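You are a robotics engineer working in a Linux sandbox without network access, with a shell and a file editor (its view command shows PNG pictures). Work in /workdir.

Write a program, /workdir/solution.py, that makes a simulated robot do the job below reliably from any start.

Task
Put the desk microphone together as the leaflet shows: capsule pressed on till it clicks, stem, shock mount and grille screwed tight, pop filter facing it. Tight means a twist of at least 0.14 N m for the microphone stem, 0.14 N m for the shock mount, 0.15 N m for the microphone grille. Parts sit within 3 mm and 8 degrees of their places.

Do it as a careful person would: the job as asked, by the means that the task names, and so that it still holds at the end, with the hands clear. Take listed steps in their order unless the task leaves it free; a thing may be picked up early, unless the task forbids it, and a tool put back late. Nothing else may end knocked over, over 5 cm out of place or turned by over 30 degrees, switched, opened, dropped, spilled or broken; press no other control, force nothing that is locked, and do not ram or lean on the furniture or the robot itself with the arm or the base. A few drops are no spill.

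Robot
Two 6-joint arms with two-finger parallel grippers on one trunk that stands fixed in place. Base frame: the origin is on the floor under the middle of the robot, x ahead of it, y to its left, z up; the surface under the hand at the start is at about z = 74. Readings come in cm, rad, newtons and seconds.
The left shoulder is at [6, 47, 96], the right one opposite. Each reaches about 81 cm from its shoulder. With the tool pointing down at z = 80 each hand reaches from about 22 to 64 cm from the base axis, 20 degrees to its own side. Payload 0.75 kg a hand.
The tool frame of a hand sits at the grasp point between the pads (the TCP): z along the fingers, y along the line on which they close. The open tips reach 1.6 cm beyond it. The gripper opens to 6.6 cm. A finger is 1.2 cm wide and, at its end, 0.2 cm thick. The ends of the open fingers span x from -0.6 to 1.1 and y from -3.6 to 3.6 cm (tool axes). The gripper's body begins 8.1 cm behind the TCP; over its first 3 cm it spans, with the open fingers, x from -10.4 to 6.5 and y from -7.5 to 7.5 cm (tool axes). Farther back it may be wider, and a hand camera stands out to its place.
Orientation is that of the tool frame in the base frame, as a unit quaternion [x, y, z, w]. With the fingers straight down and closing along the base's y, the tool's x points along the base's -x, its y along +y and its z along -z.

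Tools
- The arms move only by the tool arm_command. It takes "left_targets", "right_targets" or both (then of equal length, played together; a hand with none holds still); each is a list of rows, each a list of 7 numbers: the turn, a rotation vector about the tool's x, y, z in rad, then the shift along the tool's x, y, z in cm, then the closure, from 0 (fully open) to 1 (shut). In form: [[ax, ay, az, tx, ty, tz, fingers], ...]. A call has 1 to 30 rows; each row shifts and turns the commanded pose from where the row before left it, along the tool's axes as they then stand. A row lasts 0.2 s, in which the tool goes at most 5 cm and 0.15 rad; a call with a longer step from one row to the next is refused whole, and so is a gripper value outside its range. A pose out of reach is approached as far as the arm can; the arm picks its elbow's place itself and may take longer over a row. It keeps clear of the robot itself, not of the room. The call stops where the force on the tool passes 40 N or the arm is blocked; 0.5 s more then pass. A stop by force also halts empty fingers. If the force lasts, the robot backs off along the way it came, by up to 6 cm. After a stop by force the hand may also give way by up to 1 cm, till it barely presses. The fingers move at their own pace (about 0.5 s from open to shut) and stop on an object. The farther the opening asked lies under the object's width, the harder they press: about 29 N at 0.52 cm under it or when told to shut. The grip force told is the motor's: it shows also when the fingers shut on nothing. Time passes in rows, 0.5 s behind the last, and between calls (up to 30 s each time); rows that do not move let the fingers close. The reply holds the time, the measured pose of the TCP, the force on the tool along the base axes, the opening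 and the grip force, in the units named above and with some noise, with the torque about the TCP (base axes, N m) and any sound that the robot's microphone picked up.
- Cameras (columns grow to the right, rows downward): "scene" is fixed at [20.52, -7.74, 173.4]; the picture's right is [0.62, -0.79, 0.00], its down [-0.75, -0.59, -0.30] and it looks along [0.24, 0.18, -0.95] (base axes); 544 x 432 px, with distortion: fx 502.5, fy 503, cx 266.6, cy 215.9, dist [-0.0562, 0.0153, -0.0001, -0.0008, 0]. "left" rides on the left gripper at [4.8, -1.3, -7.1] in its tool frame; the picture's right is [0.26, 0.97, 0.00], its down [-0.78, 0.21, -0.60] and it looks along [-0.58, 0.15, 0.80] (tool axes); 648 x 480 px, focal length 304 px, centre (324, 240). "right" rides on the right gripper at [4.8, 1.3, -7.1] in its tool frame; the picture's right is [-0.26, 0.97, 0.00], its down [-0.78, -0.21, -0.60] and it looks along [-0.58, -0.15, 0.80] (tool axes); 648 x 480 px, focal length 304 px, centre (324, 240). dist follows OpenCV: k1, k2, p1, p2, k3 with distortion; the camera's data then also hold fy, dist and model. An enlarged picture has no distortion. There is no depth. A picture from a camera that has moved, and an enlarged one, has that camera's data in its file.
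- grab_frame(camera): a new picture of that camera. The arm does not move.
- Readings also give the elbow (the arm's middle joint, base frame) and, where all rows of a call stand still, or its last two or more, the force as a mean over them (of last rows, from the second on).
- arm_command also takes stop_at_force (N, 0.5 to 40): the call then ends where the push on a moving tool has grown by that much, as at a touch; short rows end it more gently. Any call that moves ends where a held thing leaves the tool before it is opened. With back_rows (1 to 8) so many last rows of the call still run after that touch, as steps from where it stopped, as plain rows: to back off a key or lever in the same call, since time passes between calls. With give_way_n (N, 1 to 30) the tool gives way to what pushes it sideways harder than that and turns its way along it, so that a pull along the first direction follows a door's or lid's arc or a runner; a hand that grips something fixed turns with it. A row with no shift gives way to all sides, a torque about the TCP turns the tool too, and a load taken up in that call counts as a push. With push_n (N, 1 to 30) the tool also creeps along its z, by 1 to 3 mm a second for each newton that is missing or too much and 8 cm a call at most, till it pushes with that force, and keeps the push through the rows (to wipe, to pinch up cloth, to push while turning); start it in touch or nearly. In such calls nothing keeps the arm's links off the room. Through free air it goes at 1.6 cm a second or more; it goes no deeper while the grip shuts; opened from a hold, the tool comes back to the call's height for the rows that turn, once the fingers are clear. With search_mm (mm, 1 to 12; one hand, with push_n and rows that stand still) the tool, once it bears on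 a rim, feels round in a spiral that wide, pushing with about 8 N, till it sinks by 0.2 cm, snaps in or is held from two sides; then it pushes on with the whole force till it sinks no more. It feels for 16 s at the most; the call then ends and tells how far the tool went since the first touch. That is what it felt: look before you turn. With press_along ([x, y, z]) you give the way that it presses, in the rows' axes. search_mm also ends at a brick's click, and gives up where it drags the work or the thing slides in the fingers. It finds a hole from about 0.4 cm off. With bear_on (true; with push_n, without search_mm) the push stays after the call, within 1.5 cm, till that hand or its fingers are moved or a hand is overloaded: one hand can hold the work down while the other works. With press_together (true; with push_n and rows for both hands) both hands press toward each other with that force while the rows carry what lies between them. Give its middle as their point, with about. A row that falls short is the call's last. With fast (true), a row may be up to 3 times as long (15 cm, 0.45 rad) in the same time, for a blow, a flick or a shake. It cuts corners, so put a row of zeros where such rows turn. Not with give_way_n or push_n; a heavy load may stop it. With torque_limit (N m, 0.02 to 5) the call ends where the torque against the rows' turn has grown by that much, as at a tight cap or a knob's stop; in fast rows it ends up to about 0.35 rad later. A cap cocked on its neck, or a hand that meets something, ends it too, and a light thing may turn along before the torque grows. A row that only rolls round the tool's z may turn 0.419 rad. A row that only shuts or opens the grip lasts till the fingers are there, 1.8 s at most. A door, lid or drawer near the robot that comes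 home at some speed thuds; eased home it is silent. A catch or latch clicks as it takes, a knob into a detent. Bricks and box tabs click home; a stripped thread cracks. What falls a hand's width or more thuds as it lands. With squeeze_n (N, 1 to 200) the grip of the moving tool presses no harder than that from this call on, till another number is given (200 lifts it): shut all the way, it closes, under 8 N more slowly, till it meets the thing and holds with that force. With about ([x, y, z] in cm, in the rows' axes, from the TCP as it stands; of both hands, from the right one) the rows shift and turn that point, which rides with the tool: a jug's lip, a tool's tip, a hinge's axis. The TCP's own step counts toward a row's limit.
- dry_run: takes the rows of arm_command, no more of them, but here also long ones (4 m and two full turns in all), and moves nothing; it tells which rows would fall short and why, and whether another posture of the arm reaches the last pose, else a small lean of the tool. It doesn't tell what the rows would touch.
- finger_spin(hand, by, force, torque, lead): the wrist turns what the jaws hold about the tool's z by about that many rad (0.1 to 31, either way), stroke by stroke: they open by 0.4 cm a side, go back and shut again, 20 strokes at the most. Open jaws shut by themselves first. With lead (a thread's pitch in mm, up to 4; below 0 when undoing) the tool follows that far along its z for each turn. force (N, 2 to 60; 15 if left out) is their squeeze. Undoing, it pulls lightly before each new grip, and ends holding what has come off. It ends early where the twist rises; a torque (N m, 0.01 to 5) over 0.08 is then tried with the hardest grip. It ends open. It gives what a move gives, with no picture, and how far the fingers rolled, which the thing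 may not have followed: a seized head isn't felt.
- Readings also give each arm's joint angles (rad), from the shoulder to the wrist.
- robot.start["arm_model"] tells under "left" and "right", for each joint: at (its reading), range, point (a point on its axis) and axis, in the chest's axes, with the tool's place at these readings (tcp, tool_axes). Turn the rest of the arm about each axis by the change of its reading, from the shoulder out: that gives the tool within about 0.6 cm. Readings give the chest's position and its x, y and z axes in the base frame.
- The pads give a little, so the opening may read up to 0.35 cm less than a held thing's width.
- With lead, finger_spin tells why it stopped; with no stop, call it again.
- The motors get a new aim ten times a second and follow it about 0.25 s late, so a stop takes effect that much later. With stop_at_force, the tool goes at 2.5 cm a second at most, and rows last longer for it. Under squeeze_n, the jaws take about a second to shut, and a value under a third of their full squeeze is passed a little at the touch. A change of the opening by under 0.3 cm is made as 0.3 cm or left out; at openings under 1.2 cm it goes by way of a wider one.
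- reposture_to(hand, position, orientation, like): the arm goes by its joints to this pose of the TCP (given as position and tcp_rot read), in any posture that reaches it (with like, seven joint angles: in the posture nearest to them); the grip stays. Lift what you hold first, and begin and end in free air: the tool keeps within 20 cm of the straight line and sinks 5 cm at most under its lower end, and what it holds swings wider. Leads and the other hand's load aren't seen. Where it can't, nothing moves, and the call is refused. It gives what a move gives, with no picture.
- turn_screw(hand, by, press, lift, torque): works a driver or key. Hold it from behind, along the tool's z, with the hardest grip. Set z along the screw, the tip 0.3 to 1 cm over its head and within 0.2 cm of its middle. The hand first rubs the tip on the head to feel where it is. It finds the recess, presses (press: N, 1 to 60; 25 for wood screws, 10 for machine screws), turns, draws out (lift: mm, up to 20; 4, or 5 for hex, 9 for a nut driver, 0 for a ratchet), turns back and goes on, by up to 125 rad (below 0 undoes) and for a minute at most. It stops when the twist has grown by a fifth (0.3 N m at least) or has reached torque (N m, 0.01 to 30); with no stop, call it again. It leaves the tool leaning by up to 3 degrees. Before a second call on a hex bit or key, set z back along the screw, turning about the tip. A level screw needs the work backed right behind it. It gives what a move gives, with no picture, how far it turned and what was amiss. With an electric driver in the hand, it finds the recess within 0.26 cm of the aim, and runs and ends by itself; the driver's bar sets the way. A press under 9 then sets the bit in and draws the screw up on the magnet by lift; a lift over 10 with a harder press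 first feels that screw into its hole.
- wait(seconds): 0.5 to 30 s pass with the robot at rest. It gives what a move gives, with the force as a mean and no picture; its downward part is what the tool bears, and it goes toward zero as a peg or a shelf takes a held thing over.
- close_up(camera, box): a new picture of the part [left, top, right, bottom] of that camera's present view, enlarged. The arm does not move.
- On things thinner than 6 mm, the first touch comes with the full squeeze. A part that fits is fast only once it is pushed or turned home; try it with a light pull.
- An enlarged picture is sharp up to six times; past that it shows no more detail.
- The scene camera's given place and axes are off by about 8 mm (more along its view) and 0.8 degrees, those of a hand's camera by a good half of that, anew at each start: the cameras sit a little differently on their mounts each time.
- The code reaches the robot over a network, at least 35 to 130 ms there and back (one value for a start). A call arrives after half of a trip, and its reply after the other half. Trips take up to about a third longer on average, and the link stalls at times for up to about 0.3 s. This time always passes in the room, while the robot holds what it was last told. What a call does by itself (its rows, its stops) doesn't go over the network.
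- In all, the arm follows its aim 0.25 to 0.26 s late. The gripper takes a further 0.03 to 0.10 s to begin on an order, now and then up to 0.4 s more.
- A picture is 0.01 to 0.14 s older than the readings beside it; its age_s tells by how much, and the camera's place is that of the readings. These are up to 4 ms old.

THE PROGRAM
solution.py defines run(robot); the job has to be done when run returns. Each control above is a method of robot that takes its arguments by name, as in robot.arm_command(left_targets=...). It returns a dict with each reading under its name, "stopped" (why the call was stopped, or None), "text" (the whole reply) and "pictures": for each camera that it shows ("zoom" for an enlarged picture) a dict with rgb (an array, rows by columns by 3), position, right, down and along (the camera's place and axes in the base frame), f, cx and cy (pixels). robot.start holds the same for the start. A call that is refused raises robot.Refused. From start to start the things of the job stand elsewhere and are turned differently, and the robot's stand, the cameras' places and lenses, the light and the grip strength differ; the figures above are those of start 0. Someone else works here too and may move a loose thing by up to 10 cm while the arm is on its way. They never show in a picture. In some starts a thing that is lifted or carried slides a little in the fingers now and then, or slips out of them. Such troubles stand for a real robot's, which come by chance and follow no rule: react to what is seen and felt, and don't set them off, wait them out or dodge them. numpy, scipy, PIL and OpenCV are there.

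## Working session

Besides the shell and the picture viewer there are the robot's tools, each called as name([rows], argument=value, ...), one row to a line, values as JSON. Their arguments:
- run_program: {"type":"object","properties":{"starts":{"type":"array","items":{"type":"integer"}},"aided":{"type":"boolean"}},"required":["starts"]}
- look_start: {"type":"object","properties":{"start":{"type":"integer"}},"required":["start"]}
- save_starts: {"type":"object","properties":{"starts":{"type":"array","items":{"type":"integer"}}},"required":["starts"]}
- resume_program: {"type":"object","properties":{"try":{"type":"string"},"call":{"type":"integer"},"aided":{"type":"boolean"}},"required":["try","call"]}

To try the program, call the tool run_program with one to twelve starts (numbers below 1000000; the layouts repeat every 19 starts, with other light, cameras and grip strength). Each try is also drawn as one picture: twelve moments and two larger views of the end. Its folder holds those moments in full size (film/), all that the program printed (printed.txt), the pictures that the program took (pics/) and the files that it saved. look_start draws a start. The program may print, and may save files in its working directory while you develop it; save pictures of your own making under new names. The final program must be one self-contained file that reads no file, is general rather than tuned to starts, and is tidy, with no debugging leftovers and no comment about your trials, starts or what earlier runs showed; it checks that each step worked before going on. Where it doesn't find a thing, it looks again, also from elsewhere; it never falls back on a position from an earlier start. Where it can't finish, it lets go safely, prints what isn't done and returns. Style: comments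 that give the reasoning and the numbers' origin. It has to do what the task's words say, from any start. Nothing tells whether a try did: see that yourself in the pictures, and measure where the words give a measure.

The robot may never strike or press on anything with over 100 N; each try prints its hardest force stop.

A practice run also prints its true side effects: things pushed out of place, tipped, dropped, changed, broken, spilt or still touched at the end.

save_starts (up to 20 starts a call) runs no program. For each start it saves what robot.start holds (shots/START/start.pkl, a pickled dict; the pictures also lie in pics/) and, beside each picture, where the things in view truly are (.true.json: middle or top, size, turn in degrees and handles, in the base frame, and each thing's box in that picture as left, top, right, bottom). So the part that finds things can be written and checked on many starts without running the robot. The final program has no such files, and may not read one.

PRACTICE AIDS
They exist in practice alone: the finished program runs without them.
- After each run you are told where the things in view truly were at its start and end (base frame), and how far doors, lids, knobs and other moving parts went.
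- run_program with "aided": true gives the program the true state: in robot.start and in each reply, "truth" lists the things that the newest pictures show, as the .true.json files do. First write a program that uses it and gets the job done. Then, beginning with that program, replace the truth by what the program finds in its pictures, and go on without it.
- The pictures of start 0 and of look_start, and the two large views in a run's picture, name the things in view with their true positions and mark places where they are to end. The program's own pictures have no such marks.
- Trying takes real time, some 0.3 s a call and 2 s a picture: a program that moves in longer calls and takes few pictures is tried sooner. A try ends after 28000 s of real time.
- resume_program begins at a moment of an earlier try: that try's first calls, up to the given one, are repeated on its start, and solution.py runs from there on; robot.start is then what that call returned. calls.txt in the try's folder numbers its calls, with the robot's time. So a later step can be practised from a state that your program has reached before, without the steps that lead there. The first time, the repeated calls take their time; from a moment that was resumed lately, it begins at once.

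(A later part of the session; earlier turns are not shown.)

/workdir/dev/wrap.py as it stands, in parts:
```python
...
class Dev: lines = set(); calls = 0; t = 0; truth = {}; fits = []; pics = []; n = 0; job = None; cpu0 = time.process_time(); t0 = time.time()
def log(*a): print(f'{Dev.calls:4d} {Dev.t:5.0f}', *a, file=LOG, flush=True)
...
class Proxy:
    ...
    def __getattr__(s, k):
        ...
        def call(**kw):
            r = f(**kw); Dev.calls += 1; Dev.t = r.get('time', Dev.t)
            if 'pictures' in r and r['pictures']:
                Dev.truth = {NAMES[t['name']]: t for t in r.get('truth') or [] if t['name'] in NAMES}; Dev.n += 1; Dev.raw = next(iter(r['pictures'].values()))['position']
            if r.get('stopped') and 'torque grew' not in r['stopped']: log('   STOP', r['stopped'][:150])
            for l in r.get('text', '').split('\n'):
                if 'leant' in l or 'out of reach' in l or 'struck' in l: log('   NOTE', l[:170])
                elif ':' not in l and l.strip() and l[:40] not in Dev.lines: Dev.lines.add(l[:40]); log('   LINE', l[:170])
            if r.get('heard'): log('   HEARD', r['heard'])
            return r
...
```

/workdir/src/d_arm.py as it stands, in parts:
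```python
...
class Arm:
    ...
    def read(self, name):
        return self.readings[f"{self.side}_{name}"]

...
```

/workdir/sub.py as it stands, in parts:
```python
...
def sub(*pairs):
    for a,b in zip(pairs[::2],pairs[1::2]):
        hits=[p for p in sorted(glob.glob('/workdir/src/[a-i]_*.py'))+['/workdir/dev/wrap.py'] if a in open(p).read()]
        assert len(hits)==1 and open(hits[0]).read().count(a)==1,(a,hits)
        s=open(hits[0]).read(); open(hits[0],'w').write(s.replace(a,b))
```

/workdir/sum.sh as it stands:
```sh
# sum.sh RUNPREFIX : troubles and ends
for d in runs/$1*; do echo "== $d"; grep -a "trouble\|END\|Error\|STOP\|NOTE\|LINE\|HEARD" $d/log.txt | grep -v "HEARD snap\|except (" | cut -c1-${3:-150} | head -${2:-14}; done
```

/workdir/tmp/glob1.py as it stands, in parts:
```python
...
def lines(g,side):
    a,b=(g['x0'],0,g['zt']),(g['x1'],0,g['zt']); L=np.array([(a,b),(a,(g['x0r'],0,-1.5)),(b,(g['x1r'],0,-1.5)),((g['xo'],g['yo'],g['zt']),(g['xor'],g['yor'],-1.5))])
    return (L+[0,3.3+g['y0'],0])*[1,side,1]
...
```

```bash
cd /workdir; cat src/h_join.py src/i_job.py
```

```text
# ---------------------------------------------------------------- joining parts

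def rolls(angle, step):
    """Rows that roll the tool by that angle, in steps of at most that size."""
    count = int(abs(angle) / step) + 1
    return [np.r_[0, 0, angle / count, 0, 0, 0]] * count


class Fitter(Handler):
    """Seats the parts and makes them fast."""

    def __init__(self, robot):
        super().__init__(robot)
        self.carried = set()  # the parts that have been over their seats
        self.turned = collections.Counter()  # how far each screwed part has been turned since it was seated

    def inspect(self, picture, name):
        """Find the microphone, and then the part by itself, since it has play or may not be home.

        A part that sits askew, on the rim or beside its seat counts as loose again, at the pose found.
        """
        self.sight(picture)
        rise = 0 if name in self.fast else SEATS[name].rise
        home, picture = seat(name, self.poses), picture.behind(self.pieces([name]))
        fit, askew = (best_fit(picture, SHAPES[name], shift(0.6 * rise * UP) @ home,
                               [tilt, tilt, 0.01, aside, aside, up + rise / 3])
                      for tilt, aside, up in ((0.015, 0.12, 0.08), (0.2, 0.5, 0.7)))
        off = difference(home, askew.pose)
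        amiss = norm(off[:2]) > 8 * DEG or norm(off[3:5]) > 0.35 or off[5] > rise + 0.35
        if (name not in self.fast and amiss and askew.quality > max(0.55, fit.quality + 0.12)
                and not self.is_refuted(name, askew.pose)):
            self.built, self.poses[name] = self.fast.copy(), askew.pose
            raise Askew(f"the {name} sits askew")
        if fit.quality < 0.4:
            raise Trouble(f"the {name} is not on its seat")
        self.poses[name] = fit.pose

    def tap(self, arm, goal, spot, rim, deepest):
        """Rise, come down over the spot and feel for the seat. The friction in the joints is steady only after
        some way in one direction, hence the run-up. Returns the height reached."""
        arm.move(shift(spot + UP * (rim + 1.1)) @ goal)
        if (arm.pose - goal)[2, 3] < rim + 0.4:
            return -np.inf  # a thread has caught and holds the hand down
        arm.move(shift(spot + UP * (rim + 0.45)) @ goal)
        return arm.lower(shift(spot) @ goal, deepest)

    def feel(self, arm, name, goal):
        """Tap at the likeliest spots round the goal, where the part touches its seat, until it sinks in."""
        rim, needed = 0.0, 0.8
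        if SEATS[name].rim - SEATS[name].home < 1.2:
            # These sink in by 0.3 to 0.6 cm, no more than the eye errs; a tap beside the hole tells the rim's height.
            rim, needed = self.tap(arm, goal, 0.5 * goal[:3, 1], 0.3, 1.2), 0.2
        spots = grid(*[np.linspace(-0.6, 0.6, 31)] * 2)
        belief = np.exp(-0.5 * (norm(spots) / 0.2) ** 2)
        for _ in range(8):
            if self.tap(arm, goal, spots[belief.argmax()], rim, needed + 0.1 - rim) < rim - needed:
                return True
            # A part finds its hole from about 0.15 cm off, so the hole is unlikely to be that near to this tap.
            belief *= 1 - 0.9 * np.exp(-(norm((spots - (arm.pose - goal)[:3, 3])[:, :2]) / 0.15) ** 4)
        return False

    def aim(self, arm, spin):
        """The tool pose at which the load, turned by spin about its axis, just touches its seat."""
        name = arm.load
        return shift(UP * (SEATS[name].rim - SEATS[name].home)) @ seat(name, self.poses) @ spin @ inverse(arm.held)

    def outlook(self, arm, T):
        """The tool pose nearest beside T from which the load leaves the camera a fair view of its support."""
        support, points, views = SEATS[arm.load].support, self.obstacles(arm), []
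        least = min(2, arm.clearance(arm.chain.angles(T), arm.read("finger_gap"), points) - 0.3)
        for aside in (0, 2.5, -2.5, 5, -5):
            P = arm.chain.within(shift(aside * T[:3, 1] * [1, 1, 0]) @ T, 0.3)
            if not aside or arm.clearance(arm.chain.angles(P), arm.read("finger_gap"), points) > least:
                eye = (P @ arm.on_mount(arm.errors))[:3, 3]
                edges = apply(self.poses[support], outline(SHAPES[support], apply(inverse(self.poses[support]), eye), 0.2)[0])
                blockers = finger_pieces(P, arm.read("finger_gap")) + [(solid, P @ arm.held) for solid in SHAPES[arm.load]]
                views.append((min(0.5, 1 - hidden(eye, edges, blockers + self.pieces([support])).mean()), P))
        return max(views, key=lambda view: view[0])[1]

    def line_up(self, arm, spin):
        """Come down to 1.5 cm over the seat, seeing load and seat in the same pictures; returns the aim."""
        name, support = arm.load, SEATS[arm.load].support
        for height in (2.2, 1.5):
            arm.glide(self.outlook(arm, shift(height * UP) @ self.aim(arm, spin)))
            if support == "base":
                self.sight(self.measure(arm))
            else:
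                self.inspect(self.measure(arm), support)
        goal = self.aim(arm, spin)
        arm.glide(shift(1.5 * UP) @ goal)
        return goal

    def insert(self, name, way):
        """Carry the load to its seat, let it sink in as far as it goes under a few newtons, and let go."""
        arm, depth = way.arm, SEATS[name].rim - SEATS[name].home
        spin = turn(UP * (bearing(way.pose[:, 0]) - bearing(seat(name, self.poses)[:, 0])))
        self.carried.add(name)
        self.left.clicked = self.right.clicked = False
        self.travel(arm, arm.chain.angles(arm.chain.within(shift(3.5 * UP) @ self.aim(arm, spin), 0.3)))
        for _ in range(4):
            goal = self.line_up(arm, spin)
            if name == "foam" or self.feel(arm, name, goal):  # the foam centres itself on the grille's dome
                break
        else:
            arm.glide(shift(2.5 * UP) @ goal)
            raise Trouble(f"the {name} doesn't find its seat")
        if name == "foam":  # narrowed, it jams at the foot of the dome; set free between the fingers, it slides on
            arm.lower(goal, 1.1, 0.35)
            arm.fingers(way.grasp.width + 0.3)
        else:
            arm.ease()
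            arm.lower(arm.pose, depth, 0.4)
        self.let_go(arm, opening(way.grasp.width))
        self.poses[name], self.turned[name] = seat(name, self.poses), 0
        self.built.append(name)
        self.inspect(self.look(arm), name)
        arm.move(arm.chain.backed(arm.pose, 3))

    def come_over(self, name, tool):
        """Bring the open right hand over a seated part; tool gives its pose for the work from the part's."""
        arm = self.right
        self.travel(arm, arm.chain.angles(arm.chain.backed(tool(self.poses[name]), 5)))
        self.inspect(self.look(arm), name)
        arm.glide(arm.chain.backed(tool(self.poses[name]), 4))

    def steady_body(self):
        """The body turns freely in the mount, so the left hand holds it while the grille is screwed on."""
        arm = self.left
        self.use(arm)
        cost, T = self.steadying(self.poses)
        if cost == np.inf:
            raise Trouble("the left hand can't get at the body")
        arm.fingers(OPEN)
        self.travel(arm, arm.chain.angles(arm.chain.backed(T, 7)))
        for back in (7, 4):
            arm.glide(arm.chain.backed(T, back))
            before = middle("body", self.poses["body"])
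            self.inspect(self.look(arm), "body")
            T = shift(middle("body", self.poses["body"]) - before) @ T
        self.close_at(arm, T, "body", GRIPS["body"][1])

    def twist(self, arm):
        """The torque against tightening (N m)."""
        return -np.dot(arm.read("wrist_torque"), arm.pose[:3, 2])

    def stroke(self, arm):
        """Roll on to the stroke's end; tells whether the thread has come tight on the way.

        A free thread takes up to 0.1 N m and the reading errs by 0.05, so tight is 0.35 N m, which leaves
        well over the 0.15 asked. Or it is 0.25 N m kept up for 0.3 rad: then the base turns, or the pads slip.
        """
        while arm.q[5] < STROKE - 0.1:
            if arm.send(rolls(min(STROKE - arm.q[5], 2.8), 0.1), torque_limit=0.18, about=TWIST_AXIS.tolist()):
                twists = []
                while len(twists) < 10 or (len(twists) < 30 and max(twists[-3:]) > 0.17):
                    arm.send(rolls(0.02, 0.1))
                    twists.append(self.twist(arm))
                    if np.mean(twists[-2:]) > 0.35 or sum(twist > 0.25 for twist in twists) >= 15:
                        return True
        return False

    def unscrew(self, arm, name):
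        """Undo all that was turned and a little more, so that the part drops into the start of its thread."""
        left = self.turned.pop(name) + 0.5
        while True:
            angle = min(left, arm.q[5] + STROKE + 0.5)
            arm.send(rolls(-angle, 0.1), about=TWIST_AXIS.tolist())
            left -= angle
            if left <= 0:
                return
            arm.fingers(OPEN)
            arm.send(rolls(STROKE - arm.q[5], 0.4), about=TWIST_AXIS.tolist())
            arm.fingers(0)

    def screw(self, name):
        """Turn the part home in strokes of 0.7 turns; the threads take three to five turns."""
        arm, width = self.right, TWISTS[name][1]

        def tool(pose):  # from above, heights are seen best on the whole microphone
            return twisting_pose(arm, name, placed(pose, np.r_[pose[:2, 3], seat(name, self.poses)[2, 3]]), -STROKE)

        if name == "grille":
            self.steady_body()
        else:
            self.use(arm)
        arm.fingers(OPEN)
        self.come_over(name, tool)
        for _ in range(12):
            arm.glide(shift(2.2 * UP) @ tool(self.poses[name]))
            self.inspect(self.look(arm), name)  # each stroke may shove the base a little
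            self.close_at(arm, tool(self.poses[name]), name, width)
            arm.lower(arm.pose, 0.6)  # a light push, or the hand may creep up and lift the part off its thread
            tight = self.stroke(arm)
            self.turned[name] += arm.q[5] + STROKE
            if tight and self.turned[name] < 1.5 * 2 * np.pi:  # so early, the thread is crossed: begin anew
                self.unscrew(arm, name)
                tight = False
            if tight:
                break
            arm.ease()
            arm.fingers(OPEN)
            arm.glide(shift(2.2 * UP) @ arm.pose, 1.2)  # clear of the part, which a rubbing finger would undo
            arm.send(rolls(-STROKE - arm.q[5], 0.4))
        self.let_go(arm, OPEN, 5)
        if name == "grille":
            self.let_go(self.left, OPEN, 7)
        self.sight(self.look(arm), 0.25)  # the base turns along once the thread is tight
        if not tight:
            raise Trouble(f"the {name} doesn't come tight")

    def press(self, name, forces):
        """Press the part down with the shut fingertips, harder and harder until it clicks."""
        arm = self.right

        def tool(pose):  # the middle of the fingertips, on the axis of the seat and as high as the part's top
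            top = seat(name, self.poses)[:3, 3] * [1, 1, 0] + UP * (pose[2, 3] + HEIGHT[name])
            return placed(hand_pose(arm.heading(top)), top) @ shift([-PAD[0], 0, -1.6])

        self.use(arm)
        arm.fingers(OPEN)
        self.come_over(name, tool)
        arm.fingers(0)
        arm.glide(shift(1.2 * UP) @ tool(self.poses[name]))
        goal = tool(seat(name, self.poses))
        arm.lower(goal, 0.8)
        for force in forces:
            if not arm.clicked:
                arm.send([np.zeros(6)] * 5, push_n=force)
        arm.forget_slack()
        arm.glide(shift(3 * UP) @ arm.pose)
        arm.fingers(OPEN)
        self.inspect(self.look(arm), name)

    def fasten(self, name):
        """The body, the post and the filter just rest on their seats."""
        if name in TWISTS:
            self.screw(name)
        elif name == "capsule":
            self.press(name, (10, 16, 20, 24, 27, 30, 30))  # it takes 20 to 24 N
            if not any(arm.clicked for arm in self.arms):
                raise Trouble("the capsule doesn't click")
        elif name == "foam":
            self.press(name, (6,))
            if (self.poses[name] - seat(name, self.poses))[2, 3] > 0.35:
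                raise Trouble("the foam is not all the way down")
        self.fast.append(name)


# ---------------------------------------------------------------- the job

class Job(Fitter):
    """The steps in their order, and what is done when one fails."""

    explored = False

    def calibrate(self):
        """Look at the base from ten sides and rolls with each hand; returns those pictures, truly placed."""
        calibration = self.calibration = Calibration(self.arms, levelled("base", self.poses["base"]))
        shots = []
        for arm in self.arms:
            self.use(arm)
            pictures, count = [], 0
            for k, roll in enumerate((0, 70, 140, 100, 30, -40, -110, -140, -70, 0)):
                view = (0, 25, -25)[k % 3], (20, 45)[k % 2], roll, (26, 32, 32, 26)[k % 4]
                for picture in self.view(arm, calibration.base()[:3, 3], *view):
                    span = 0.24 if count == 0 else 0.12 if count < 4 else 0.04  # the aim gets surer with each view
                    guess = sighted(picture, SHAPES["base"], calibration.base(), span)
                    fit = Fit(picture, SHAPES["base"], guess, [0.15] * 3 + [3] * 3, 0.7)
                    pictures.append(picture)
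                    shots.append((arm, arm.q - arm.errors[:6], picture))
                    if fit.quality > 0.5:
                        calibration.add_base(arm, picture, fit)
                        count += 1
            if count < 6:
                raise Trouble(f"the {arm.side} hand doesn't see the base well enough")
            calibration.add_fingers(arm, pictures)
        for arm, q, picture in shots:
            T = arm.chain.tool(q + arm.errors[:6])
            picture.pose, picture.blockers = T @ arm.on_mount(arm.errors), finger_pieces(T, OPEN)
        return [picture for _, _, picture in shots]

    def search(self, names, pictures):
        """Find these parts; those that don't show may have fallen over, and are then looked for from elsewhere."""
        self.identify(names, pictures)
        for aside in (None, 25, -25):
            missing = [name for name in names if name not in self.poses]
            if missing and aside:
                pictures[1:1] = self.sweep(aside)
            self.identify(missing, pictures[:7], fallen=True)
        if "rack" in self.poses:
            rack = self.poses.pop("rack")
            self.poses |= {name: rack @ T for name, T in RACKED.items()}

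    def require(self, names):
        for name in names:
            if name not in self.poses:
                self.refuted.clear()  # a look that failed may have been wrong
                raise Trouble(f"the {name} is nowhere to be seen")

    def explore(self):
        """Find the base, calibrate the arms on it, then find the other parts and map what else stands about."""
        self.poses = {}
        self.search(["base"], [self.overview()])
        self.require(["base"])
        pictures, scene, before = self.calibrate(), self.overview(), self.poses["base"]
        score, after = self.judge("base", before, [scene])
        if score < 0.4 or norm(difference(before, after)[2:5] * [7, 1, 1]) > 0.5:
            raise Trouble("the base has been moved during the calibration")
        self.scene = scene.pose = self.calibration.base() @ inverse(before) @ self.scene
        self.poses["base"] = self.calibration.base()
        pictures = [scene] + self.sweep() + pictures
        self.search(["rack", *ROUND], pictures)
        self.chart(pictures)
        self.at_first = scene, scene.mask(self.pieces())
        self.explored = True

    def check_seat(self, name):
        """Look from the side whether the part is on its seat, askew on it, or not there."""
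        for arm, aside in ((self.right, -25), (self.left, 0), (self.right, 25)):
            self.use(arm)
            home = self.poses[name] = seat(name, self.poses)
            pictures = self.view(arm, middle(name, home), aside, 45, distance=26)
            del self.poses[name]
            with contextlib.suppress(Trouble):
                for picture in pictures:
                    self.inspect(picture, name)
                    self.built.append(name)
            if name in self.poses:
                return

    def check_stance(self, name):
        """From above, a part on its head looks like one that stands; views from two sides tell."""
        place = middle(name, self.poses[name])
        arm = min(self.arms, key=lambda arm: abs(norm((place - arm.chain.shoulder)[:2]) - 55))
        self.use(arm)
        pictures = [picture for aside in (-25, 25) for picture in self.view(arm, place, aside, 50, distance=26)]
        score, pose = max((self.judge(name, resting(name, place, *stance), pictures) for stance in stances(name, True)),
                          key=lambda one: one[0])
        if score > 0.35:
            self.poses[name] = pose

    def survey(self):
        """Check on every part, and search for those that are not where they were."""
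        pictures = [self.overview()] + self.sweep()
        for name in [name for name in self.poses if name not in self.built[1:]]:
            score, pose = self.judge(name, self.poses[name], pictures)
            if score < 0.3 or norm(middle(name, pose) - middle(name, self.poses[name])) > 1.2:
                del self.poses[name]
        self.poses = {name: T for name, T in self.poses.items() if name not in self.built[1:]}
        self.search(["base"], pictures)
        self.require(["base"])
        while self.fast[-1] in ("body", "foam", "post", "filter"):  # these only rest on their seats
            self.fast.pop()
        self.built = self.fast.copy()
        self.poses |= {name: self.poses["base"] @ BUILT[name] for name in self.built}
        for name in ORDER[len(self.fast) - 1:]:
            on_table = name in self.poses and self.poses[name][2, 3] < TABLE + 1.6
            if name in self.carried and SEATS[name].support in self.built and not on_table:
                self.check_seat(name)
        missing = [name for name in ORDER if name not in self.poses]
        self.search(["rack"] * (not RACKED.keys() & self.poses.keys()) + missing, pictures)
        self.others = self.others[self.outside_parts(self.others)]
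        for name in missing:
            if name in self.poses and not self.racked(name):
                self.check_stance(name)

    def prepare(self, name):
        """Have the microphone where the hands can do this step, and the part where one hold takes it to its seat."""
        if (self.spot is None or norm((self.site - self.poses["base"])[:2, 3]) > 3
                or name not in self.built and cheapest(self.seatings(name, self.onward(name)))[0] == np.inf):
            self.choose_site()
            self.arrange([])
            self.slide()
        if name not in self.built and self.carriage(name)[0] >= 10:
            self.arrange([name])

    def work(self):
        self.require(ORDER)
        for name in ORDER[len(self.fast) - 1:]:
            for _ in range(4):
                with contextlib.suppress(Askew):  # then the part is simply taken off and put on again
                    self.prepare(name)
                    if name not in self.built:
                        _, pick, put = self.carriage(name)
                        self.take(name, pick)
                        self.insert(name, put)
                    self.fasten(name)
                    break
                self.recover()
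            else:
                raise Trouble(f"the {name} doesn't sit straight")
        self.use(None)

    def unload(self, arm):
        """Set the load down on a free spot, in whatever stance the present hold allows, or else where it is."""
        name = arm.load
        ways = (self.holds(name, resting(name, spot, *stance)).way(arm.way.key)
                for spot in self.spots(name, arm.pose[:3, 3])[:12] for stance in stances(name, True)[::3])
        try:
            self.put(next(way for way in ways if way.cost < np.inf))
        except (Trouble, StopIteration):
            if arm.load and arm.read("finger_gap") > 0.3:
                arm.lower(arm.pose, arm.pose[2, 3] - TABLE)

    def recover(self):
        """Get both hands empty and clear, whatever they were doing."""
        for arm in reversed(self.arms):
            if arm.load and arm.read("finger_gap") > 0.3:
                self.unload(arm)
            if abs(arm.q - self.homes[arm]).max() > 0.1:
                self.let_go(arm, opening(arm.read("finger_gap")))
        self.use(None)
        for arm in self.arms:
            arm.fingers(OPEN)

    def persist(self):
        """After any trouble, let go, look at everything again and go on from what is found."""
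        for attempt in range(16):
            try:
                if attempt:
                    self.recover()
                if not self.explored:
                    self.explore()
                elif attempt:
                    self.survey()
                return self.work()
            except (Trouble, self.robot.Refused) as trouble:
                print(f"Looking again: {trouble}.")
        with contextlib.suppress(Trouble, self.robot.Refused):
            self.recover()
        print("Not done:", ", ".join(name for name in ORDER if name not in self.fast) or "taking the hands away")


def run(robot):
    Job(robot).persist()
```

```bash
cd /workdir; sed -i "s/grep -a \"trouble\\\\|END\\\\|Error\\\\|STOP\\\\|NOTE\\\\|LINE\\\\|HEARD\"/grep -a \"trouble\\\\|END\\\\|Error\\\\|STOP\\\\|NOTE\\\\|HEARD\"/" sum.sh; cat sum.sh; python3 - <<'E'
s=open('dev/wrap.py').read()
s=s.replace("                elif ':' not in l and l.strip() and l[:40] not in Dev.lines: Dev.lines.add(l[:40]); log('   LINE', l[:170])\n","")
open('dev/wrap.py','w').write(s)
E
sed -i 's/CHECKPOINT\\|TROUBLE/CHECKPOINT\\|LINE\\|TROUBLE/' lg.sh; cat lg.sh; grep -a NOTE runs/064*/log.txt | cut -c1-200 | head -20; sh lg.sh 064_start13 60 520 "" 170
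```

```text
# sum.sh RUNPREFIX : troubles and ends
for d in runs/$1*; do echo "== $d"; grep -a "trouble\|END\|Error\|STOP\|NOTE\|HEARD" $d/log.txt | grep -v "HEARD snap\|except (" | cut -c1-${3:-150} | head -${2:-14}; done
# lg.sh RUNDIR FROMCALL TOCALL [grep -v pattern] [width]
awk -v a=$2 -v b=$3 '$1+0>=a && $1+0<=b' runs/$1/log.txt | grep -av "CHECKPOINT\|LINE\|TROUBLE${4:+\\|$4}" | sed 's/ tilt 0 pic.*//; s/ pic [0-9]*$//; s/  */ /g; s/^ *\([0-9]*\) [0-9]* /\1 /; s/\[ /[/g; s/ \]/]/g; s/<genexpr>/meas/' | cut -c1-${5:-200}
runs/064_start15/log.txt:2339  3423    NOTE right hand out of reach, approached as far as the arm can: row 2 (row 2: joint 5 at its end (1 is at the shoulder); short by 0.5 cm and 0.052 rad)
79 poses base[61. 8.]:[1.02 -0.34 0.] grille[40. 11.]:[1.05 -0.39 0.01] foam[45. -12.]:[0.99 -0.19 -0.1] stem[58. 23.]L:[0.85 -0.27 0.02] body[47. 23.]:[0.91 -0.64 0.04] 
79 site [41. -16. 74.]
79 GRIP foam r lean0 c0.0 at[45.1 -12.3 73.9] q[0.7 0.8 1.2 -0. 1.1 -0.]
82 find foam q1.00 d [0.1 0.1 -0.] [-0.3 -0.22 0.08] err [0.69 -0.42 -0.02]
86 find foam q0.93 d [0.1 -0.2 -0.] [-0.04 0.02 0.06] err [0.64 -0.4 0.04]
93 STOP stopped in row 1 (right hand): the held thing left the tool; the commanded pose is now the measured one
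93 gap 5.35
98 meas foam q0.88 d [0.5 -0.6 0.] [0.04 -0.03 -0.08] err [0.63 -0.41 -0.03]
98 measL foam q0.88 d [0.7 -0.8 0.] [0.04 -0.02 -0.08] err [0.63 -0.41 -0.03]
98 PUT r lean0 c0.0 at[50. -32. 74.] q[0.3 0.7 1.6 -0. 0.9 0.1]
100 meas foam q0.86 d [0.2 -0.8 0.] [0.04 0.01 -0.] err [0.49 -0.44 -0.06] tilt 2
100 measL foam q0.87 d [0.2 -1.1 0.] [0.05 0.01 -0.] err [0.49 -0.44 -0.07] tilt 2
109 let go right foam [49.83 -32.11 72.39] F [-1.1, -1.2, 1.1]
115 find foam q0.94 d [0. -0.4 -0.] [-0.25 -0.11 0.02] err [0.44 -0.51 0.02]
116 GRIP capsule l lean10 c2.1 at[42.4 3.1 74.] q[-0.9 0.9 1.1 0. 0.9 -0.1]
121 find capsule q0.77 d [-0. 0. -0.] [-0.22 0.2 0.04] err [0.83 -0.1 0.03]
125 find capsule q0.70 d [-0. -0. -0.] [-0.04 0.1 0.02] err [0.78 -0. 0.06]
134 gap 1.95
139 meas capsule q0.69 d [-0. -0. 0.] [0.14 -0.12 -0.09] err [0.81 -0.18 -0.18]
139 measL capsule q0.78 d [-4. -3.8 0.] [0.14 -0.12 0.] err [0.75 -0.11 -0.09]
139 PUT l lean10 c2.0 at[29. -5. 74.] q[-1.2 0.9 1.2 0. 0.9 -0.1]
141 meas capsule q0.92 d [-0.1 -0. -0.] [0.01 0.01 0.01] err [0.74 -0.05 -0.27] tilt 1
141 measL capsule q0.92 d [-0.4 -0.2 -0.] [0.01 0.01 0.02] err [0.74 -0.05 -0.26] tilt 1
151 let go left capsule [29.04 -5.07 73.75] F [-1.4, 2.9, 3.2]
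157 find capsule q0.73 d [0. 0. 0.] [-0.05 -0.02 -0.07] err [0.75 -0.02 -0.07]
158 GRIP stem l lean0 c3.3 at[58.3 22.8 75.6] q[-0.5 1.1 0.8 -0. 1.3 1.1]
162 find stem q0.81 d [-0.1 -0. 0.3] [0.08 0.17 0.04] err [0.95 -0.11 0.07] tilt 100
166 find stem q0.85 d [-0.1 0. 0.] [0. -0.01 -0.07] err [0.95 -0.12 0.] tilt 100
174 gap 2.42
179 meas stem q0.90 d [0.1 -0. 0.] [0.06 0.01 0.27] err [0.94 -0.18 -0.02] tilt 100
179 measL stem q0.89 d [0.1 -0. 0.] [0.06 0.02 0.28] err [0.94 -0.18 -0.01] tilt 100
179 PUT l lean0 c1.7 at[30.4 17.6 75.6] q[-0.9 0.5 1.9 0. 0.7 -0.1]
182 meas stem q0.88 d [-0. -0. 0.] [0. -0. 0.02] err [0.77 0.03 -0.09] tilt 99
182 measL stem q0.88 d [-0.1 -0.1 0.] [-0. -0. 0.02] err [0.77 0.02 -0.09] tilt 99
190 let go left stem [30.26 17.62 75.41] F [-5.3, 6.4, 16.7]
196 find stem q0.73 d [0. 0. 3.5] [-0.56 -0.31 -0.06] err [0.75 -0.03 0.06] tilt 97
197 GRIP stem l lean-40 c6.4 at[29.9 17.3 75.6] q[-0.8 1. 1.1 -0.1 1.7 -0.1]
200 find stem q0.62 d [0. 0. 0.1] [-0.02 0.02 -0.13] err [0.74 -0. -0.07] tilt 97
204 find stem q0.66 d [-0.1 -0.1 0.1] [0.04 -0.03 0.04] err [0.78 -0.02 -0.03] tilt 97
211 gap 1.8
216 meas stem q0.85 d [-0.4 -0.4 0.] [0. -0. 0.07] err [0.84 -0.07 -0.01] tilt 97
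216 measL stem q0.89 d [-1.3 -1.5 0.] [0.01 -0.01 0.02] err [0.85 -0.08 -0.01] tilt 97
216 PUT l lean60 c8.7 at[32. 16. 74.] q[-0.4 0.7 2.1 -1.5 1. 2.7]
219 meas stem q0.82 d [-0.5 0.2 -0.] [-0.01 0.02 0.01] err [0.9 0.06 -0.14] tilt 3
219 measL stem q0.86 d [-2.1 0.6 -0.] [-0.01 -0.02 0.03] err [0.91 0.08 -0.12] tilt 3
227 let go left stem [31.95 15.84 73.88] F [-3.8, 3.8, 10.9]
233 find stem q0.74 d [0.2 0. 0.] [0.05 -0.16 -0.04] err [0.95 0.13 -0.]
234 GRIP base l lean40 c1.4 at[60.6 7.7 74.] q[-0.6 1.1 0.9 -0.4 0.5 0.6]
237 find base q0.85 d [0.1 0.1 -0.1] [-0.02 0.04 0.06] err [1. -0.3 0.06]
242 find base q0.86 d [-0. 0.1 0.1] [-0.05 0.03 -0.02] err [0.96 -0.28 0.05]
249 gap 0.7
251 STOP stopped in row 1 (left hand): the held thing left the tool; the commanded pose is now the measured one
251 let go left None None F [-1.8, 1.6, 0.4]
260 sight built q0.17 d [-0. 0. 15.2] [-0.67 0.19 -0.18] err [-4.76 -3.43 -0.18]
260 !! trouble: the microphone is not where it was
260 let go left None None F [2.2, -3.9, -0.5]
291 poses grille[40. 11.]:[1.05 -0.39 0.01] body[47. 23.]:[0.91 -0.64 0.04] mount[31. 5.]:[0.96 -0.37 -0.03] board[62. -18.]:[0.8 -0.46 -0.08] post[61. -13.]:[0.67 -0.51 
291 site [41. -16. 73.87]
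291 GRIP base r lean10 c0.1 at[48.9 -7.6 73.9] q[0.7 0.9 1.1 0. 0.9 -0.1]
294 find base q0.88 d [-0.1 -0.1 0.2] [-0.38 0.05 0.16] err [0.72 -0.46 0.03]
298 find base q0.06 d [-0. 0. 0.3] [-0.06 0.49 0.13] err [-3.15 -8.17 0.16]
298 !! trouble: the base is not where it was expected
298 let go right None None F [-2.6, -2.8, 1.3]
329 poses grille[40. 11.]:[1.05 -0.39 0.01] body[47. 23.]:[0.91 -0.64 0.04] mount[31. 5.]:[0.96 -0.37 -0.03] board[62. -18.]:[0.8 -0.46 -0.08] post[61. -13.]:[0.67 -0.51 
329 site [41. -16. 73.85]
329 GRIP base r lean30 c1.6 at[52.7 0.6 73.8] q[0.7 1.1 0.8 0.4 0.9 -0.9]
332 find base q0.85 d [-0.1 -0.3 -0.1] [-0.15 0.06 0.19] err [0.91 -0.39 0.04]
336 find base q0.84 d [0.1 -0. 0.1] [-0.05 0.01 -0.04] err [0.86 -0.39 -0.]
344 gap 0.72
345 let go right None None F [6.1, 5.5, 0.1]
354 sight built q0.85 d [-0.2 -0.3 -15.9] [0.48 0.04 0.02] err [0.82 -0.3 0.02]
354 GRIP stem r lean40 c2.0 at[32.1 15.8 74.] q[1.3 1.1 0.9 -0.6 0.6 0.9]
357 find stem q0.73 d [-0.1 0.1 0.] [-0.39 -0.51 0.23] err [0.57 -0.38 0.23]
361 find stem q0.77 d [0.2 -0.3 -0.] [0.21 0.14 -0.22] err [0.77 -0.24 0.01]
370 gap 1.77
375 meas stem q0.81 d [-0.4 0.4 0.] [-0.21 -0.24 -0.42] err [0.82 -0.31 0.03] tilt 1
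375 measL stem q0.86 d [-1.8 1.7 0.] [-0.29 -0.31 -0.4] err [0.79 -0.32 0.06] tilt 1
375 INSERT stem r lean40 c2.1 at[41. -15.2 76.2] q[1. 0.8 1.3 -0.6 1.4 2.3]
376 outlook 0.0
380 meas stem q0.75 d [-0.4 -0.3 0.] [0.08 -0.12 -0.45] err [0.52 -0.29 -0.04] tilt 4
380 measL stem q0.85 d [-5.4 -3.5 0.] [0.13 -0.15 -0.38] err [0.44 -0.12 0.02] tilt 4
380 sight built q0.76 d [0.2 0.2 0.3] [-0.22 -0.09 -0.02] err [0.61 -0.4 -0.02]
380 outlook 0.0
382 meas stem q0.75 d [-0.3 -0.2 0.] [0.16 -0.27 -0.14] err [0.63 -0.3 -0.08] tilt 3
382 measL stem q0.75 d [-1.4 -1. 0.] [0.19 -0.31 -0.14] err [0.62 -0.3 -0.06] tilt 3
382 sight built q0.83 d [0.1 0.2 -0.1] [0.02 0.04 -0.03] err [0.63 -0.36 -0.03]
389 tap [0.42 0.27] at [0.51 0.45 -0.01] F [-1.3, 0.7, 2.4]
396 tap [0. 0.] at [0.01 0.04 -0.04] F [-1.9, -1.2, 2.3]
402 tap [0. -0.16] at [0.07 -0.09 -0.01] F [-2.1, -1.6, 5.9]
409 tap [-0.16 -0.08] at [-0.11 -0.02 -0.03] F [-1.6, -0.3, 7.9]
416 tap [0.2 0.08] at [0.19 0.09 -0.01] F [-2.3, -2.7, 5.7]
422 tap [-0.08 0.2] at [-0.04 0.18 -0.35] F [-0.9, 0.4, 0.1]
426 lowered -0.01 of 1.0 F [-4.2, -4.8, 7.9]
426 let go right stem [40.74 -15.13 76.66] F [-4.2, -4.8, 7.9]
432 sight built q0.97 d [0.3 0.2 -0.1] [-0.01 -0.02 -0.04] err [0.62 -0.49 -0.04]
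432 insp stem q0.70 d [-0.5 -0.5 -0.] [-0.01 0.07 0.12] err [0.64 -0.38 -0.1]
432 inspL stem q0.72 d [-1.7 -0.9 -0.] [-0.05 0.14 0.23] err [0.59 -0.26 0.02]
437 sight built q0.94 d [0.3 0.1 0.1] [0.1 0.19 0.02] err [0.73 -0.31 0.02]
437 insp stem q0.73 d [0.3 0.3 0.] [0.05 -0.02 0.26] err [0.84 -0.32 0.11]
437 inspL stem q0.80 d [0.8 1.5 0.] [0.09 -0.04 0.54] err [0.93 -0.36 0.39]
443 sight built q0.93 d [0.1 -0.1 -0.] [-0.07 -0.01 -0.01] err [0.66 -0.32 -0.01]
443 insp stem q0.83 d [0.4 0.3 -0.] [0.07 -0.03 0.24] err [0.79 -0.34 0.06]
443 inspL stem q0.84 d [0.9 1.7 -0.] [0.08 -0.04 0.33] err [0.85 -0.37 0.14]
448 close stem [0.25 0.02 -0.71]
450 lowered -0.01 of 0.6 F [-5.9, -4.3, 12.0]
452 stroke False end 0.03 roll 2.19 gap 2.45 [40.85 -15.13 78.12] F [-5.7, -3.5, 13.1] []
459 sight built q0.93 d [0.1 0. 0.1] [0.06 0.05 -0.03] err [0.71 -0.26 -0.03]
459 insp stem q0.81 d [0.1 0.4 -0.] [0.06 -0.03 0.18] err [0.75 -0.28 0.08]
459 inspL stem q0.83 d [1. 2.2 0.] [0.06 -0.04 0.3] err [0.82 -0.32 0.2]
464 close stem [0.29 -0.04 -0.6]
466 lowered -0.02 of 0.6 F [-8.2, -7.4, 14.5]
468 stroke False end 0.04 roll 2.21 gap 2.45 [40.83 -15.11 77.94] F [-5.6, -4.5, 12.3] []
475 sight built q0.93 d [0.1 -0. 0.] [-0. -0. -0.] err [0.71 -0.27 -0.]
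475 insp stem q0.80 d [0.4 0.4 -0.] [0.07 -0.03 0.1] err [0.75 -0.29 0.02]
475 inspL stem q0.81 d [1. 1.7 -0.] [0.07 -0.04 0.18] err [0.81 -0.33 0.1]
480 close stem [0.26 -0.05 -0.46]
482 lowered -0.01 of 0.6 F [-3.5, -2.8, 10.6]
484 stroke False end 0.04 roll 2.20 gap 2.6 [40.86 -15.26 78.25] F [-4.9, -3.0, 11.0] []
491 sight built q0.92 d [0.2 -0. 0.1] [0.01 0.01 -0.01] err [0.72 -0.27 -0.01]
491 insp stem q0.82 d [0.4 0.4 -0.] [0.06 -0.02 0.02] err [0.76 -0.29 0.04]
491 inspL stem q0.85 d [1. 1.8 -0.] [0.06 -0.03 0.09] err [0.81 -0.32 0.11]
498 close stem [0.37 -0.06 -0.53]
500 lowered -0.09 of 0.6 F [-1.5, -0.6, 12.4]
502 stroke False end 0.03 roll 2.19 gap 2.45 [40.85 -15.3 78.07] F [-1.1, -1.6, 10.0] []
509 sight built q0.93 d [0.2 -0.1 -0.] [0.01 -0.06 -0.01] err [0.73 -0.34 -0.01]
509 insp stem q0.83 d [0.3 0.7 0.] [0.07 -0.03 -0.04] err [0.78 -0.35 0.07]
509 inspL stem q0.85 d [0.8 1.8 0.] [0.07 -0.03 0.03] err [0.83 -0.38 0.15]
514 close stem [0.31 -0.03 -0.43]
516 lowered -0.01 of 0.6 F [-3.2, -3.0, 14.0]
518 stroke False end 0.05 roll 2.19 gap 2.6 [40.84 -15.29 78.16] F [-3.2, -2.3, 13.3] []
```

```bash
cd /workdir; sh lg.sh 064_start13 560 3000 "stroke\|lowered\|close \|tap \|sight\|outlook\|measL\|inspL\|find \|let go\| gap\|meas " 190 | grep -av "insp .* q0.[6-9]" | head -120
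```

```text
572 INSERT mount r lean10 c0.1 at[41. -15.2 79.9] q[0.7 0.5 1.7 0. 0.8 -0.1]
698 insp stem q0.57 d [0.1 -0.4 -0.] [-0.03 -0.01 -0.01] err [0.65 -0.34 -0.02]
834 GRIP body l lean50 c2.4 at[46.5 22.8 74.] q[-0.8 0.9 1.2 0.7 1.6 -2.3]
854 INSERT body l lean50 c2.0 at[41. -15.2 81.6] q[-1. 0.9 0.9 -0.4 0.5 0.6]
863 insp mount q0.00 d [0. 0. 0.] [0. 0. 0.] err [0.69 -0.34 0.01]
863 !! trouble: the mount is not on its seat
863 PUT l lean50 c4.1 at[47. 19. 74.] q[-0.9 0.9 1.2 0.8 1.5 -2.2]
909 poses grille[40. 11.]:[1.05 -0.39 0.01] board[62. -18.]:[0.8 -0.46 -0.08] post[61. -13.]:[0.67 -0.51 -0.01] filter[62. -22.]:[0.72 -0.46 -0.09] foam[50. -32.]:[0.44 -0.51 0.02] capsule[2
909 GRIP body l lean40 c1.9 at[47.2 18.9 73.9] q[-0.8 0.8 1.3 0.7 1.4 -2.2]
930 INSERT body l lean40 c3.0 at[41. -15.2 81.6] q[-1.1 1. 0.6 0.1 0.8 -0.1]
937 insp mount q0.55 d [0.1 -0.1 0.] [0. -0. 0.] err [0.76 -0.21 -0.]
975 insp mount q0.56 d [0. 0. -0.] [0.02 0. 0.01] err [0.8 -0.23 -0.01]
977 insp mount q0.59 d [-0. -0. 0.] [-0. -0. 0.] err [0.7 -0.2 0.02]
1064 GRIP capsule r lean-0 c1.9 at[29. -5. 73.9] q[1.1 0.7 1.5 0. 0.9 0.]
1085 INSERT capsule r lean0 c1.1 at[41. -15.2 89.8] q[0.7 0.5 1.4 0. 1.3 -0.4]
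1127 insp capsule q0.59 d [-0.1 0.1 0.] [-0.04 -0.05 -0.04] err [0.57 -0.4 -0.02]
1144 HEARD snap
1150 GRIP grille r lean30 c1.3 at[40.4 10.5 74.] q[1. 1.1 0.9 0. 0.7 -0.1]
1170 INSERT grille r lean30 c1.1 at[41. -15.2 89.4] q[0.7 0.2 1.9 0.1 0.6 -0.2]
1333 GRIP foam r lean0 c0.0 at[49.8 -32.1 74.] q[0.3 0.7 1.6 -0. 0.9 0.1]
1352 STOP stopped in row 1 (right hand): the held thing left the tool; the commanded pose is now the measured one
1357 INSERT foam r lean0 c0.4 at[41. -15.2 89.5] q[0.7 0.5 1.4 -0. 1.3 0.4]
1364 !! trouble: the foam is not in the fingers
1414 insp foam q0.24 d [0.1 -0. -0.] [-0.01 -0.01 -0.24] err [-4.26 18.12 17.34]
1414 !! trouble: the foam is not on its seat
1418 insp foam q0.28 d [0. 0. 0.] [0.01 -0.02 2.] err [-4.3 18.08 19.47]
1418 !! trouble: the foam is not on its seat
1422 insp foam q0.39 d [0.1 -0.1 -0.] [-0.01 -0.04 -2.99] err [-4.2 18. 14.49]
1422 !! trouble: the foam is not on its seat
1426 stance foam 0 [0.63 -0.41 -0.1] ([45.0, -33.3, 76.8], 59.0, 0)
1427 poses board[62. -18.]:[0.8 -0.46 -0.08] post[61. -13.]:[0.67 -0.51 -0.01] filter[62. -22.]:[0.72 -0.46 -0.09] base[42. -14.]:[0.89 -0.33 -0.03] stem[41. -15.]:[0.9 -0.3 -0.04] mount[41.
1427 GRIP foam r lean0 c0.0 at[45.6 -33.7 73.9] q[0.3 0.6 1.8 -0. 0.8 0.1]
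1443 STOP stopped in row 1 (right hand): the held thing left the tool; the commanded pose is now the measured one
1447 INSERT foam r lean0 c0.4 at[41. -15.2 89.6] q[0.7 0.5 1.4 -0. 1.3 0.4]
1499 GRIP post r lean31 c1.9 at[61.2 -13.1 75.1] q[0.5 0.9 0.9 0.4 0.9 -0.9]
1519 INSERT post r lean30 c3.3 at[44. -9.3 75.4] q[1. 0.9 0.9 -0.5 1.6 2.]
1549 GRIP filter r lean30 c3.5 at[62.2 -21.5 75.1] q[0.3 1.1 0.6 0.5 1.4 -1.5]
1568 INSERT filter r lean30 c1.0 at[44. -9.3 85.4] q[1. 0.6 1.1 -0.5 1.4 1.5]
1573 insp post q0.00 d [0. 0. 0.] [0. 0. 0.] err [0.69 -0.37 0.08]
1573 !! trouble: the post is not on its seat
1573 PUT r lean30 c5.8 at[41. 13. 74.] q[1.1 1.1 0.5 -0.1 1. 0.1]
1617 insp foam q1.00 d [-0.1 -0.1 0.] [0.05 0.03 -2.06] err [0.81 -0.25 -0.]
1620 poses board[62. -18.]:[0.9 -0.46 -0.08] base[42. -14.]:[0.79 -0.28 0.04] filter[41. 14.]:[0.75 -0.66 -0.03] stem[41. -15.]:[0.82 -0.24 0.04] mount[41. -15.]:[0.81 -0.24 0.04] body[41. -
1645 GRIP filter r lean40 c1.6 at[40.7 13.6 74.] q[1.1 1. 0.9 -0.2 0.6 0.3]
1663 INSERT filter r lean40 c1.6 at[44. -9.3 85.6] q[1. 0.6 1.2 -0.7 1.4 1.7]
1666 insp post q0.00 d [0. 0. 0.] [0. 0. 0.] err [0.64 -0.39 0.02]
1666 !! trouble: the post is not on its seat
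1666 PUT r lean40 c5.7 at[41. 13. 74.] q[0.9 1.1 0.7 0.5 0.9 -0.9]
1715 insp foam q1.00 d [-0.1 -0. 0.] [0.06 0.03 -2.08] err [0.8 -0.23 -0.03]
1718 poses board[62. -18.]:[0.9 -0.46 -0.08] base[42. -14.]:[0.75 -0.26 0.03] filter[41. 13.]:[0.95 -0.57 0.11] stem[41. -15.]:[0.78 -0.23 0.03] mount[41. -15.]:[0.77 -0.24 0.03] body[41. -1
1742 GRIP filter r lean40 c2.9 at[41.1 13. 74.1] q[0.9 1.1 0.7 0.5 0.8 -0.9]
1762 INSERT filter r lean40 c1.6 at[44. -9.3 85.6] q[1. 0.6 1.2 -0.7 1.4 1.7]
1765 insp post q0.00 d [0. 0. 0.] [0. 0. 0.] err [0.68 -0.42 -0.01]
1765 !! trouble: the post is not on its seat
1768 HEARD thud, thud
1798 insp foam q1.00 d [-0.2 -0.1 0.] [0.03 -0. -2.03] err [0.8 -0.23 0.01]
1802 insp filter q0.21 d [-0. -0.1 -0.] [-0.03 -0. -0.01] err [-11.11 5.76 15.46] tilt 90
1802 !! trouble: the filter is not on its seat
1806 insp filter q0.21 d [0.2 -0.2 -0.1] [-0.04 -0.01 -0.01] err [-11.25 5.76 15.3] tilt 90
1806 !! trouble: the filter is not on its seat
1810 insp filter q0.22 d [-0. 0.2 0.] [0.04 -0. 0.01] err [-11.14 5.78 15.31] tilt 90
1810 !! trouble: the filter is not on its seat
1814 stance filter 93 [0.84 -0.22 -0.35] ([55.1, -15.1, 75.1], 8.0, 90)
1815 poses board[62. -18.]:[0.8 -0.46 -0.08] base[42. -14.]:[0.78 -0.35 -0.08] stem[41. -15.]:[0.81 -0.3 -0.08] mount[41. -15.]:[0.81 -0.3 -0.08] body[41. -15.]:[0.72 -0.29 -0.03] capsule[41
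1834 GRIP filter r lean-33 c8.2 at[55.2 -10.4 75.] q[0.4 1.1 0.9 0.6 1.1 1.6]
1849 !! trouble: the fingers don't get to the filter
1884 poses board[62. -18.]:[0.8 -0.46 -0.08] base[42. -14.]:[0.77 -0.28 0.07] filter[55. -11.]L:[-0.12 -0.8 -0.63] stem[41. -15.]:[0.8 -0.25 0.07] mount[41. -15.]:[0.78 -0.25 0.07] body[41. 
1902 !! trouble: no hand can set the filter down anywhere
1936 poses board[62. -18.]:[0.8 -0.46 -0.08] base[42. -14.]:[0.74 -0.29 0.05] filter[55. -11.]L:[-0.12 -0.8 -0.63] stem[41. -15.]:[0.77 -0.25 0.05] mount[41. -15.]:[0.75 -0.24 0.05] body[41.
1959 !! trouble: no hand can set the filter down anywhere
1993 poses board[62. -18.]:[0.8 -0.46 -0.08] base[42. -14.]:[0.75 -0.26 0.05] filter[55. -11.]L:[-0.12 -0.8 -0.63] stem[41. -15.]:[0.78 -0.22 0.05] mount[41. -15.]:[0.77 -0.22 0.05] body[41.
2016 !! trouble: no hand can set the filter down anywhere
2050 poses board[62. -18.]:[0.8 -0.46 -0.08] base[42. -14.]:[0.75 -0.25 0.05] filter[55. -11.]L:[-0.12 -0.8 -0.63] stem[41. -15.]:[0.78 -0.21 0.05] mount[41. -15.]:[0.77 -0.21 0.05] body[41.
2069 !! trouble: no hand can set the filter down anywhere
2103 poses board[62. -18.]:[0.8 -0.46 -0.08] base[42. -14.]:[0.71 -0.26 0.05] filter[55. -11.]L:[-0.12 -0.8 -0.63] stem[41. -15.]:[0.74 -0.23 0.05] mount[41. -15.]:[0.73 -0.23 0.05] body[41.
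2128 !! trouble: no hand can set the filter down anywhere
2162 poses board[62. -18.]:[0.8 -0.46 -0.08] base[42. -14.]:[0.76 -0.25 0.07] filter[55. -11.]L:[-0.12 -0.8 -0.63] stem[41. -15.]:[0.79 -0.22 0.07] mount[41. -15.]:[0.77 -0.21 0.07] body[41.
2182 !! trouble: no hand can set the filter down anywhere
2216 poses board[62. -18.]:[0.8 -0.46 -0.08] base[42. -14.]:[0.79 -0.25 0.06] filter[55. -11.]L:[-0.12 -0.8 -0.63] stem[41. -15.]:[0.82 -0.21 0.06] mount[41. -15.]:[0.8 -0.21 0.06] body[41. 
2239 !! trouble: no hand can set the filter down anywhere
2270 insp foam q1.00 d [-0.1 -0.1 0.] [0.05 -0.03 -2.06] err [0.83 -0.23 0.02]
2273 poses board[62. -18.]:[0.8 -0.46 -0.08] base[42. -14.]:[0.72 -0.25 0.06] filter[55. -11.]L:[-0.12 -0.8 -0.63] stem[41. -15.]:[0.75 -0.21 0.06] mount[41. -15.]:[0.73 -0.2 0.06] body[41. 
2296 !! trouble: no hand can set the filter down anywhere
2304 END ['base', 'stem', 'mount', 'body', 'capsule', 'grille', 'foam', 'post'] cpu 501 real 2276 mem 520
```

```bash
cd /workdir; ls runs/064_start13 | head -20; ls runs/064_start13/film
```

```text
calls.txt
film
film.png
fits
log.txt
pics
printed.txt
solution.py
state_79.pkl
00_0s.png
01_92s.png
02_201s.png
03_403s.png
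04_760s.png
05_1039s.png
06_1575s.png
07_2075s.png
08_2434s.png
09_2693s.png
10_2931s.png
11_3127s.png
```

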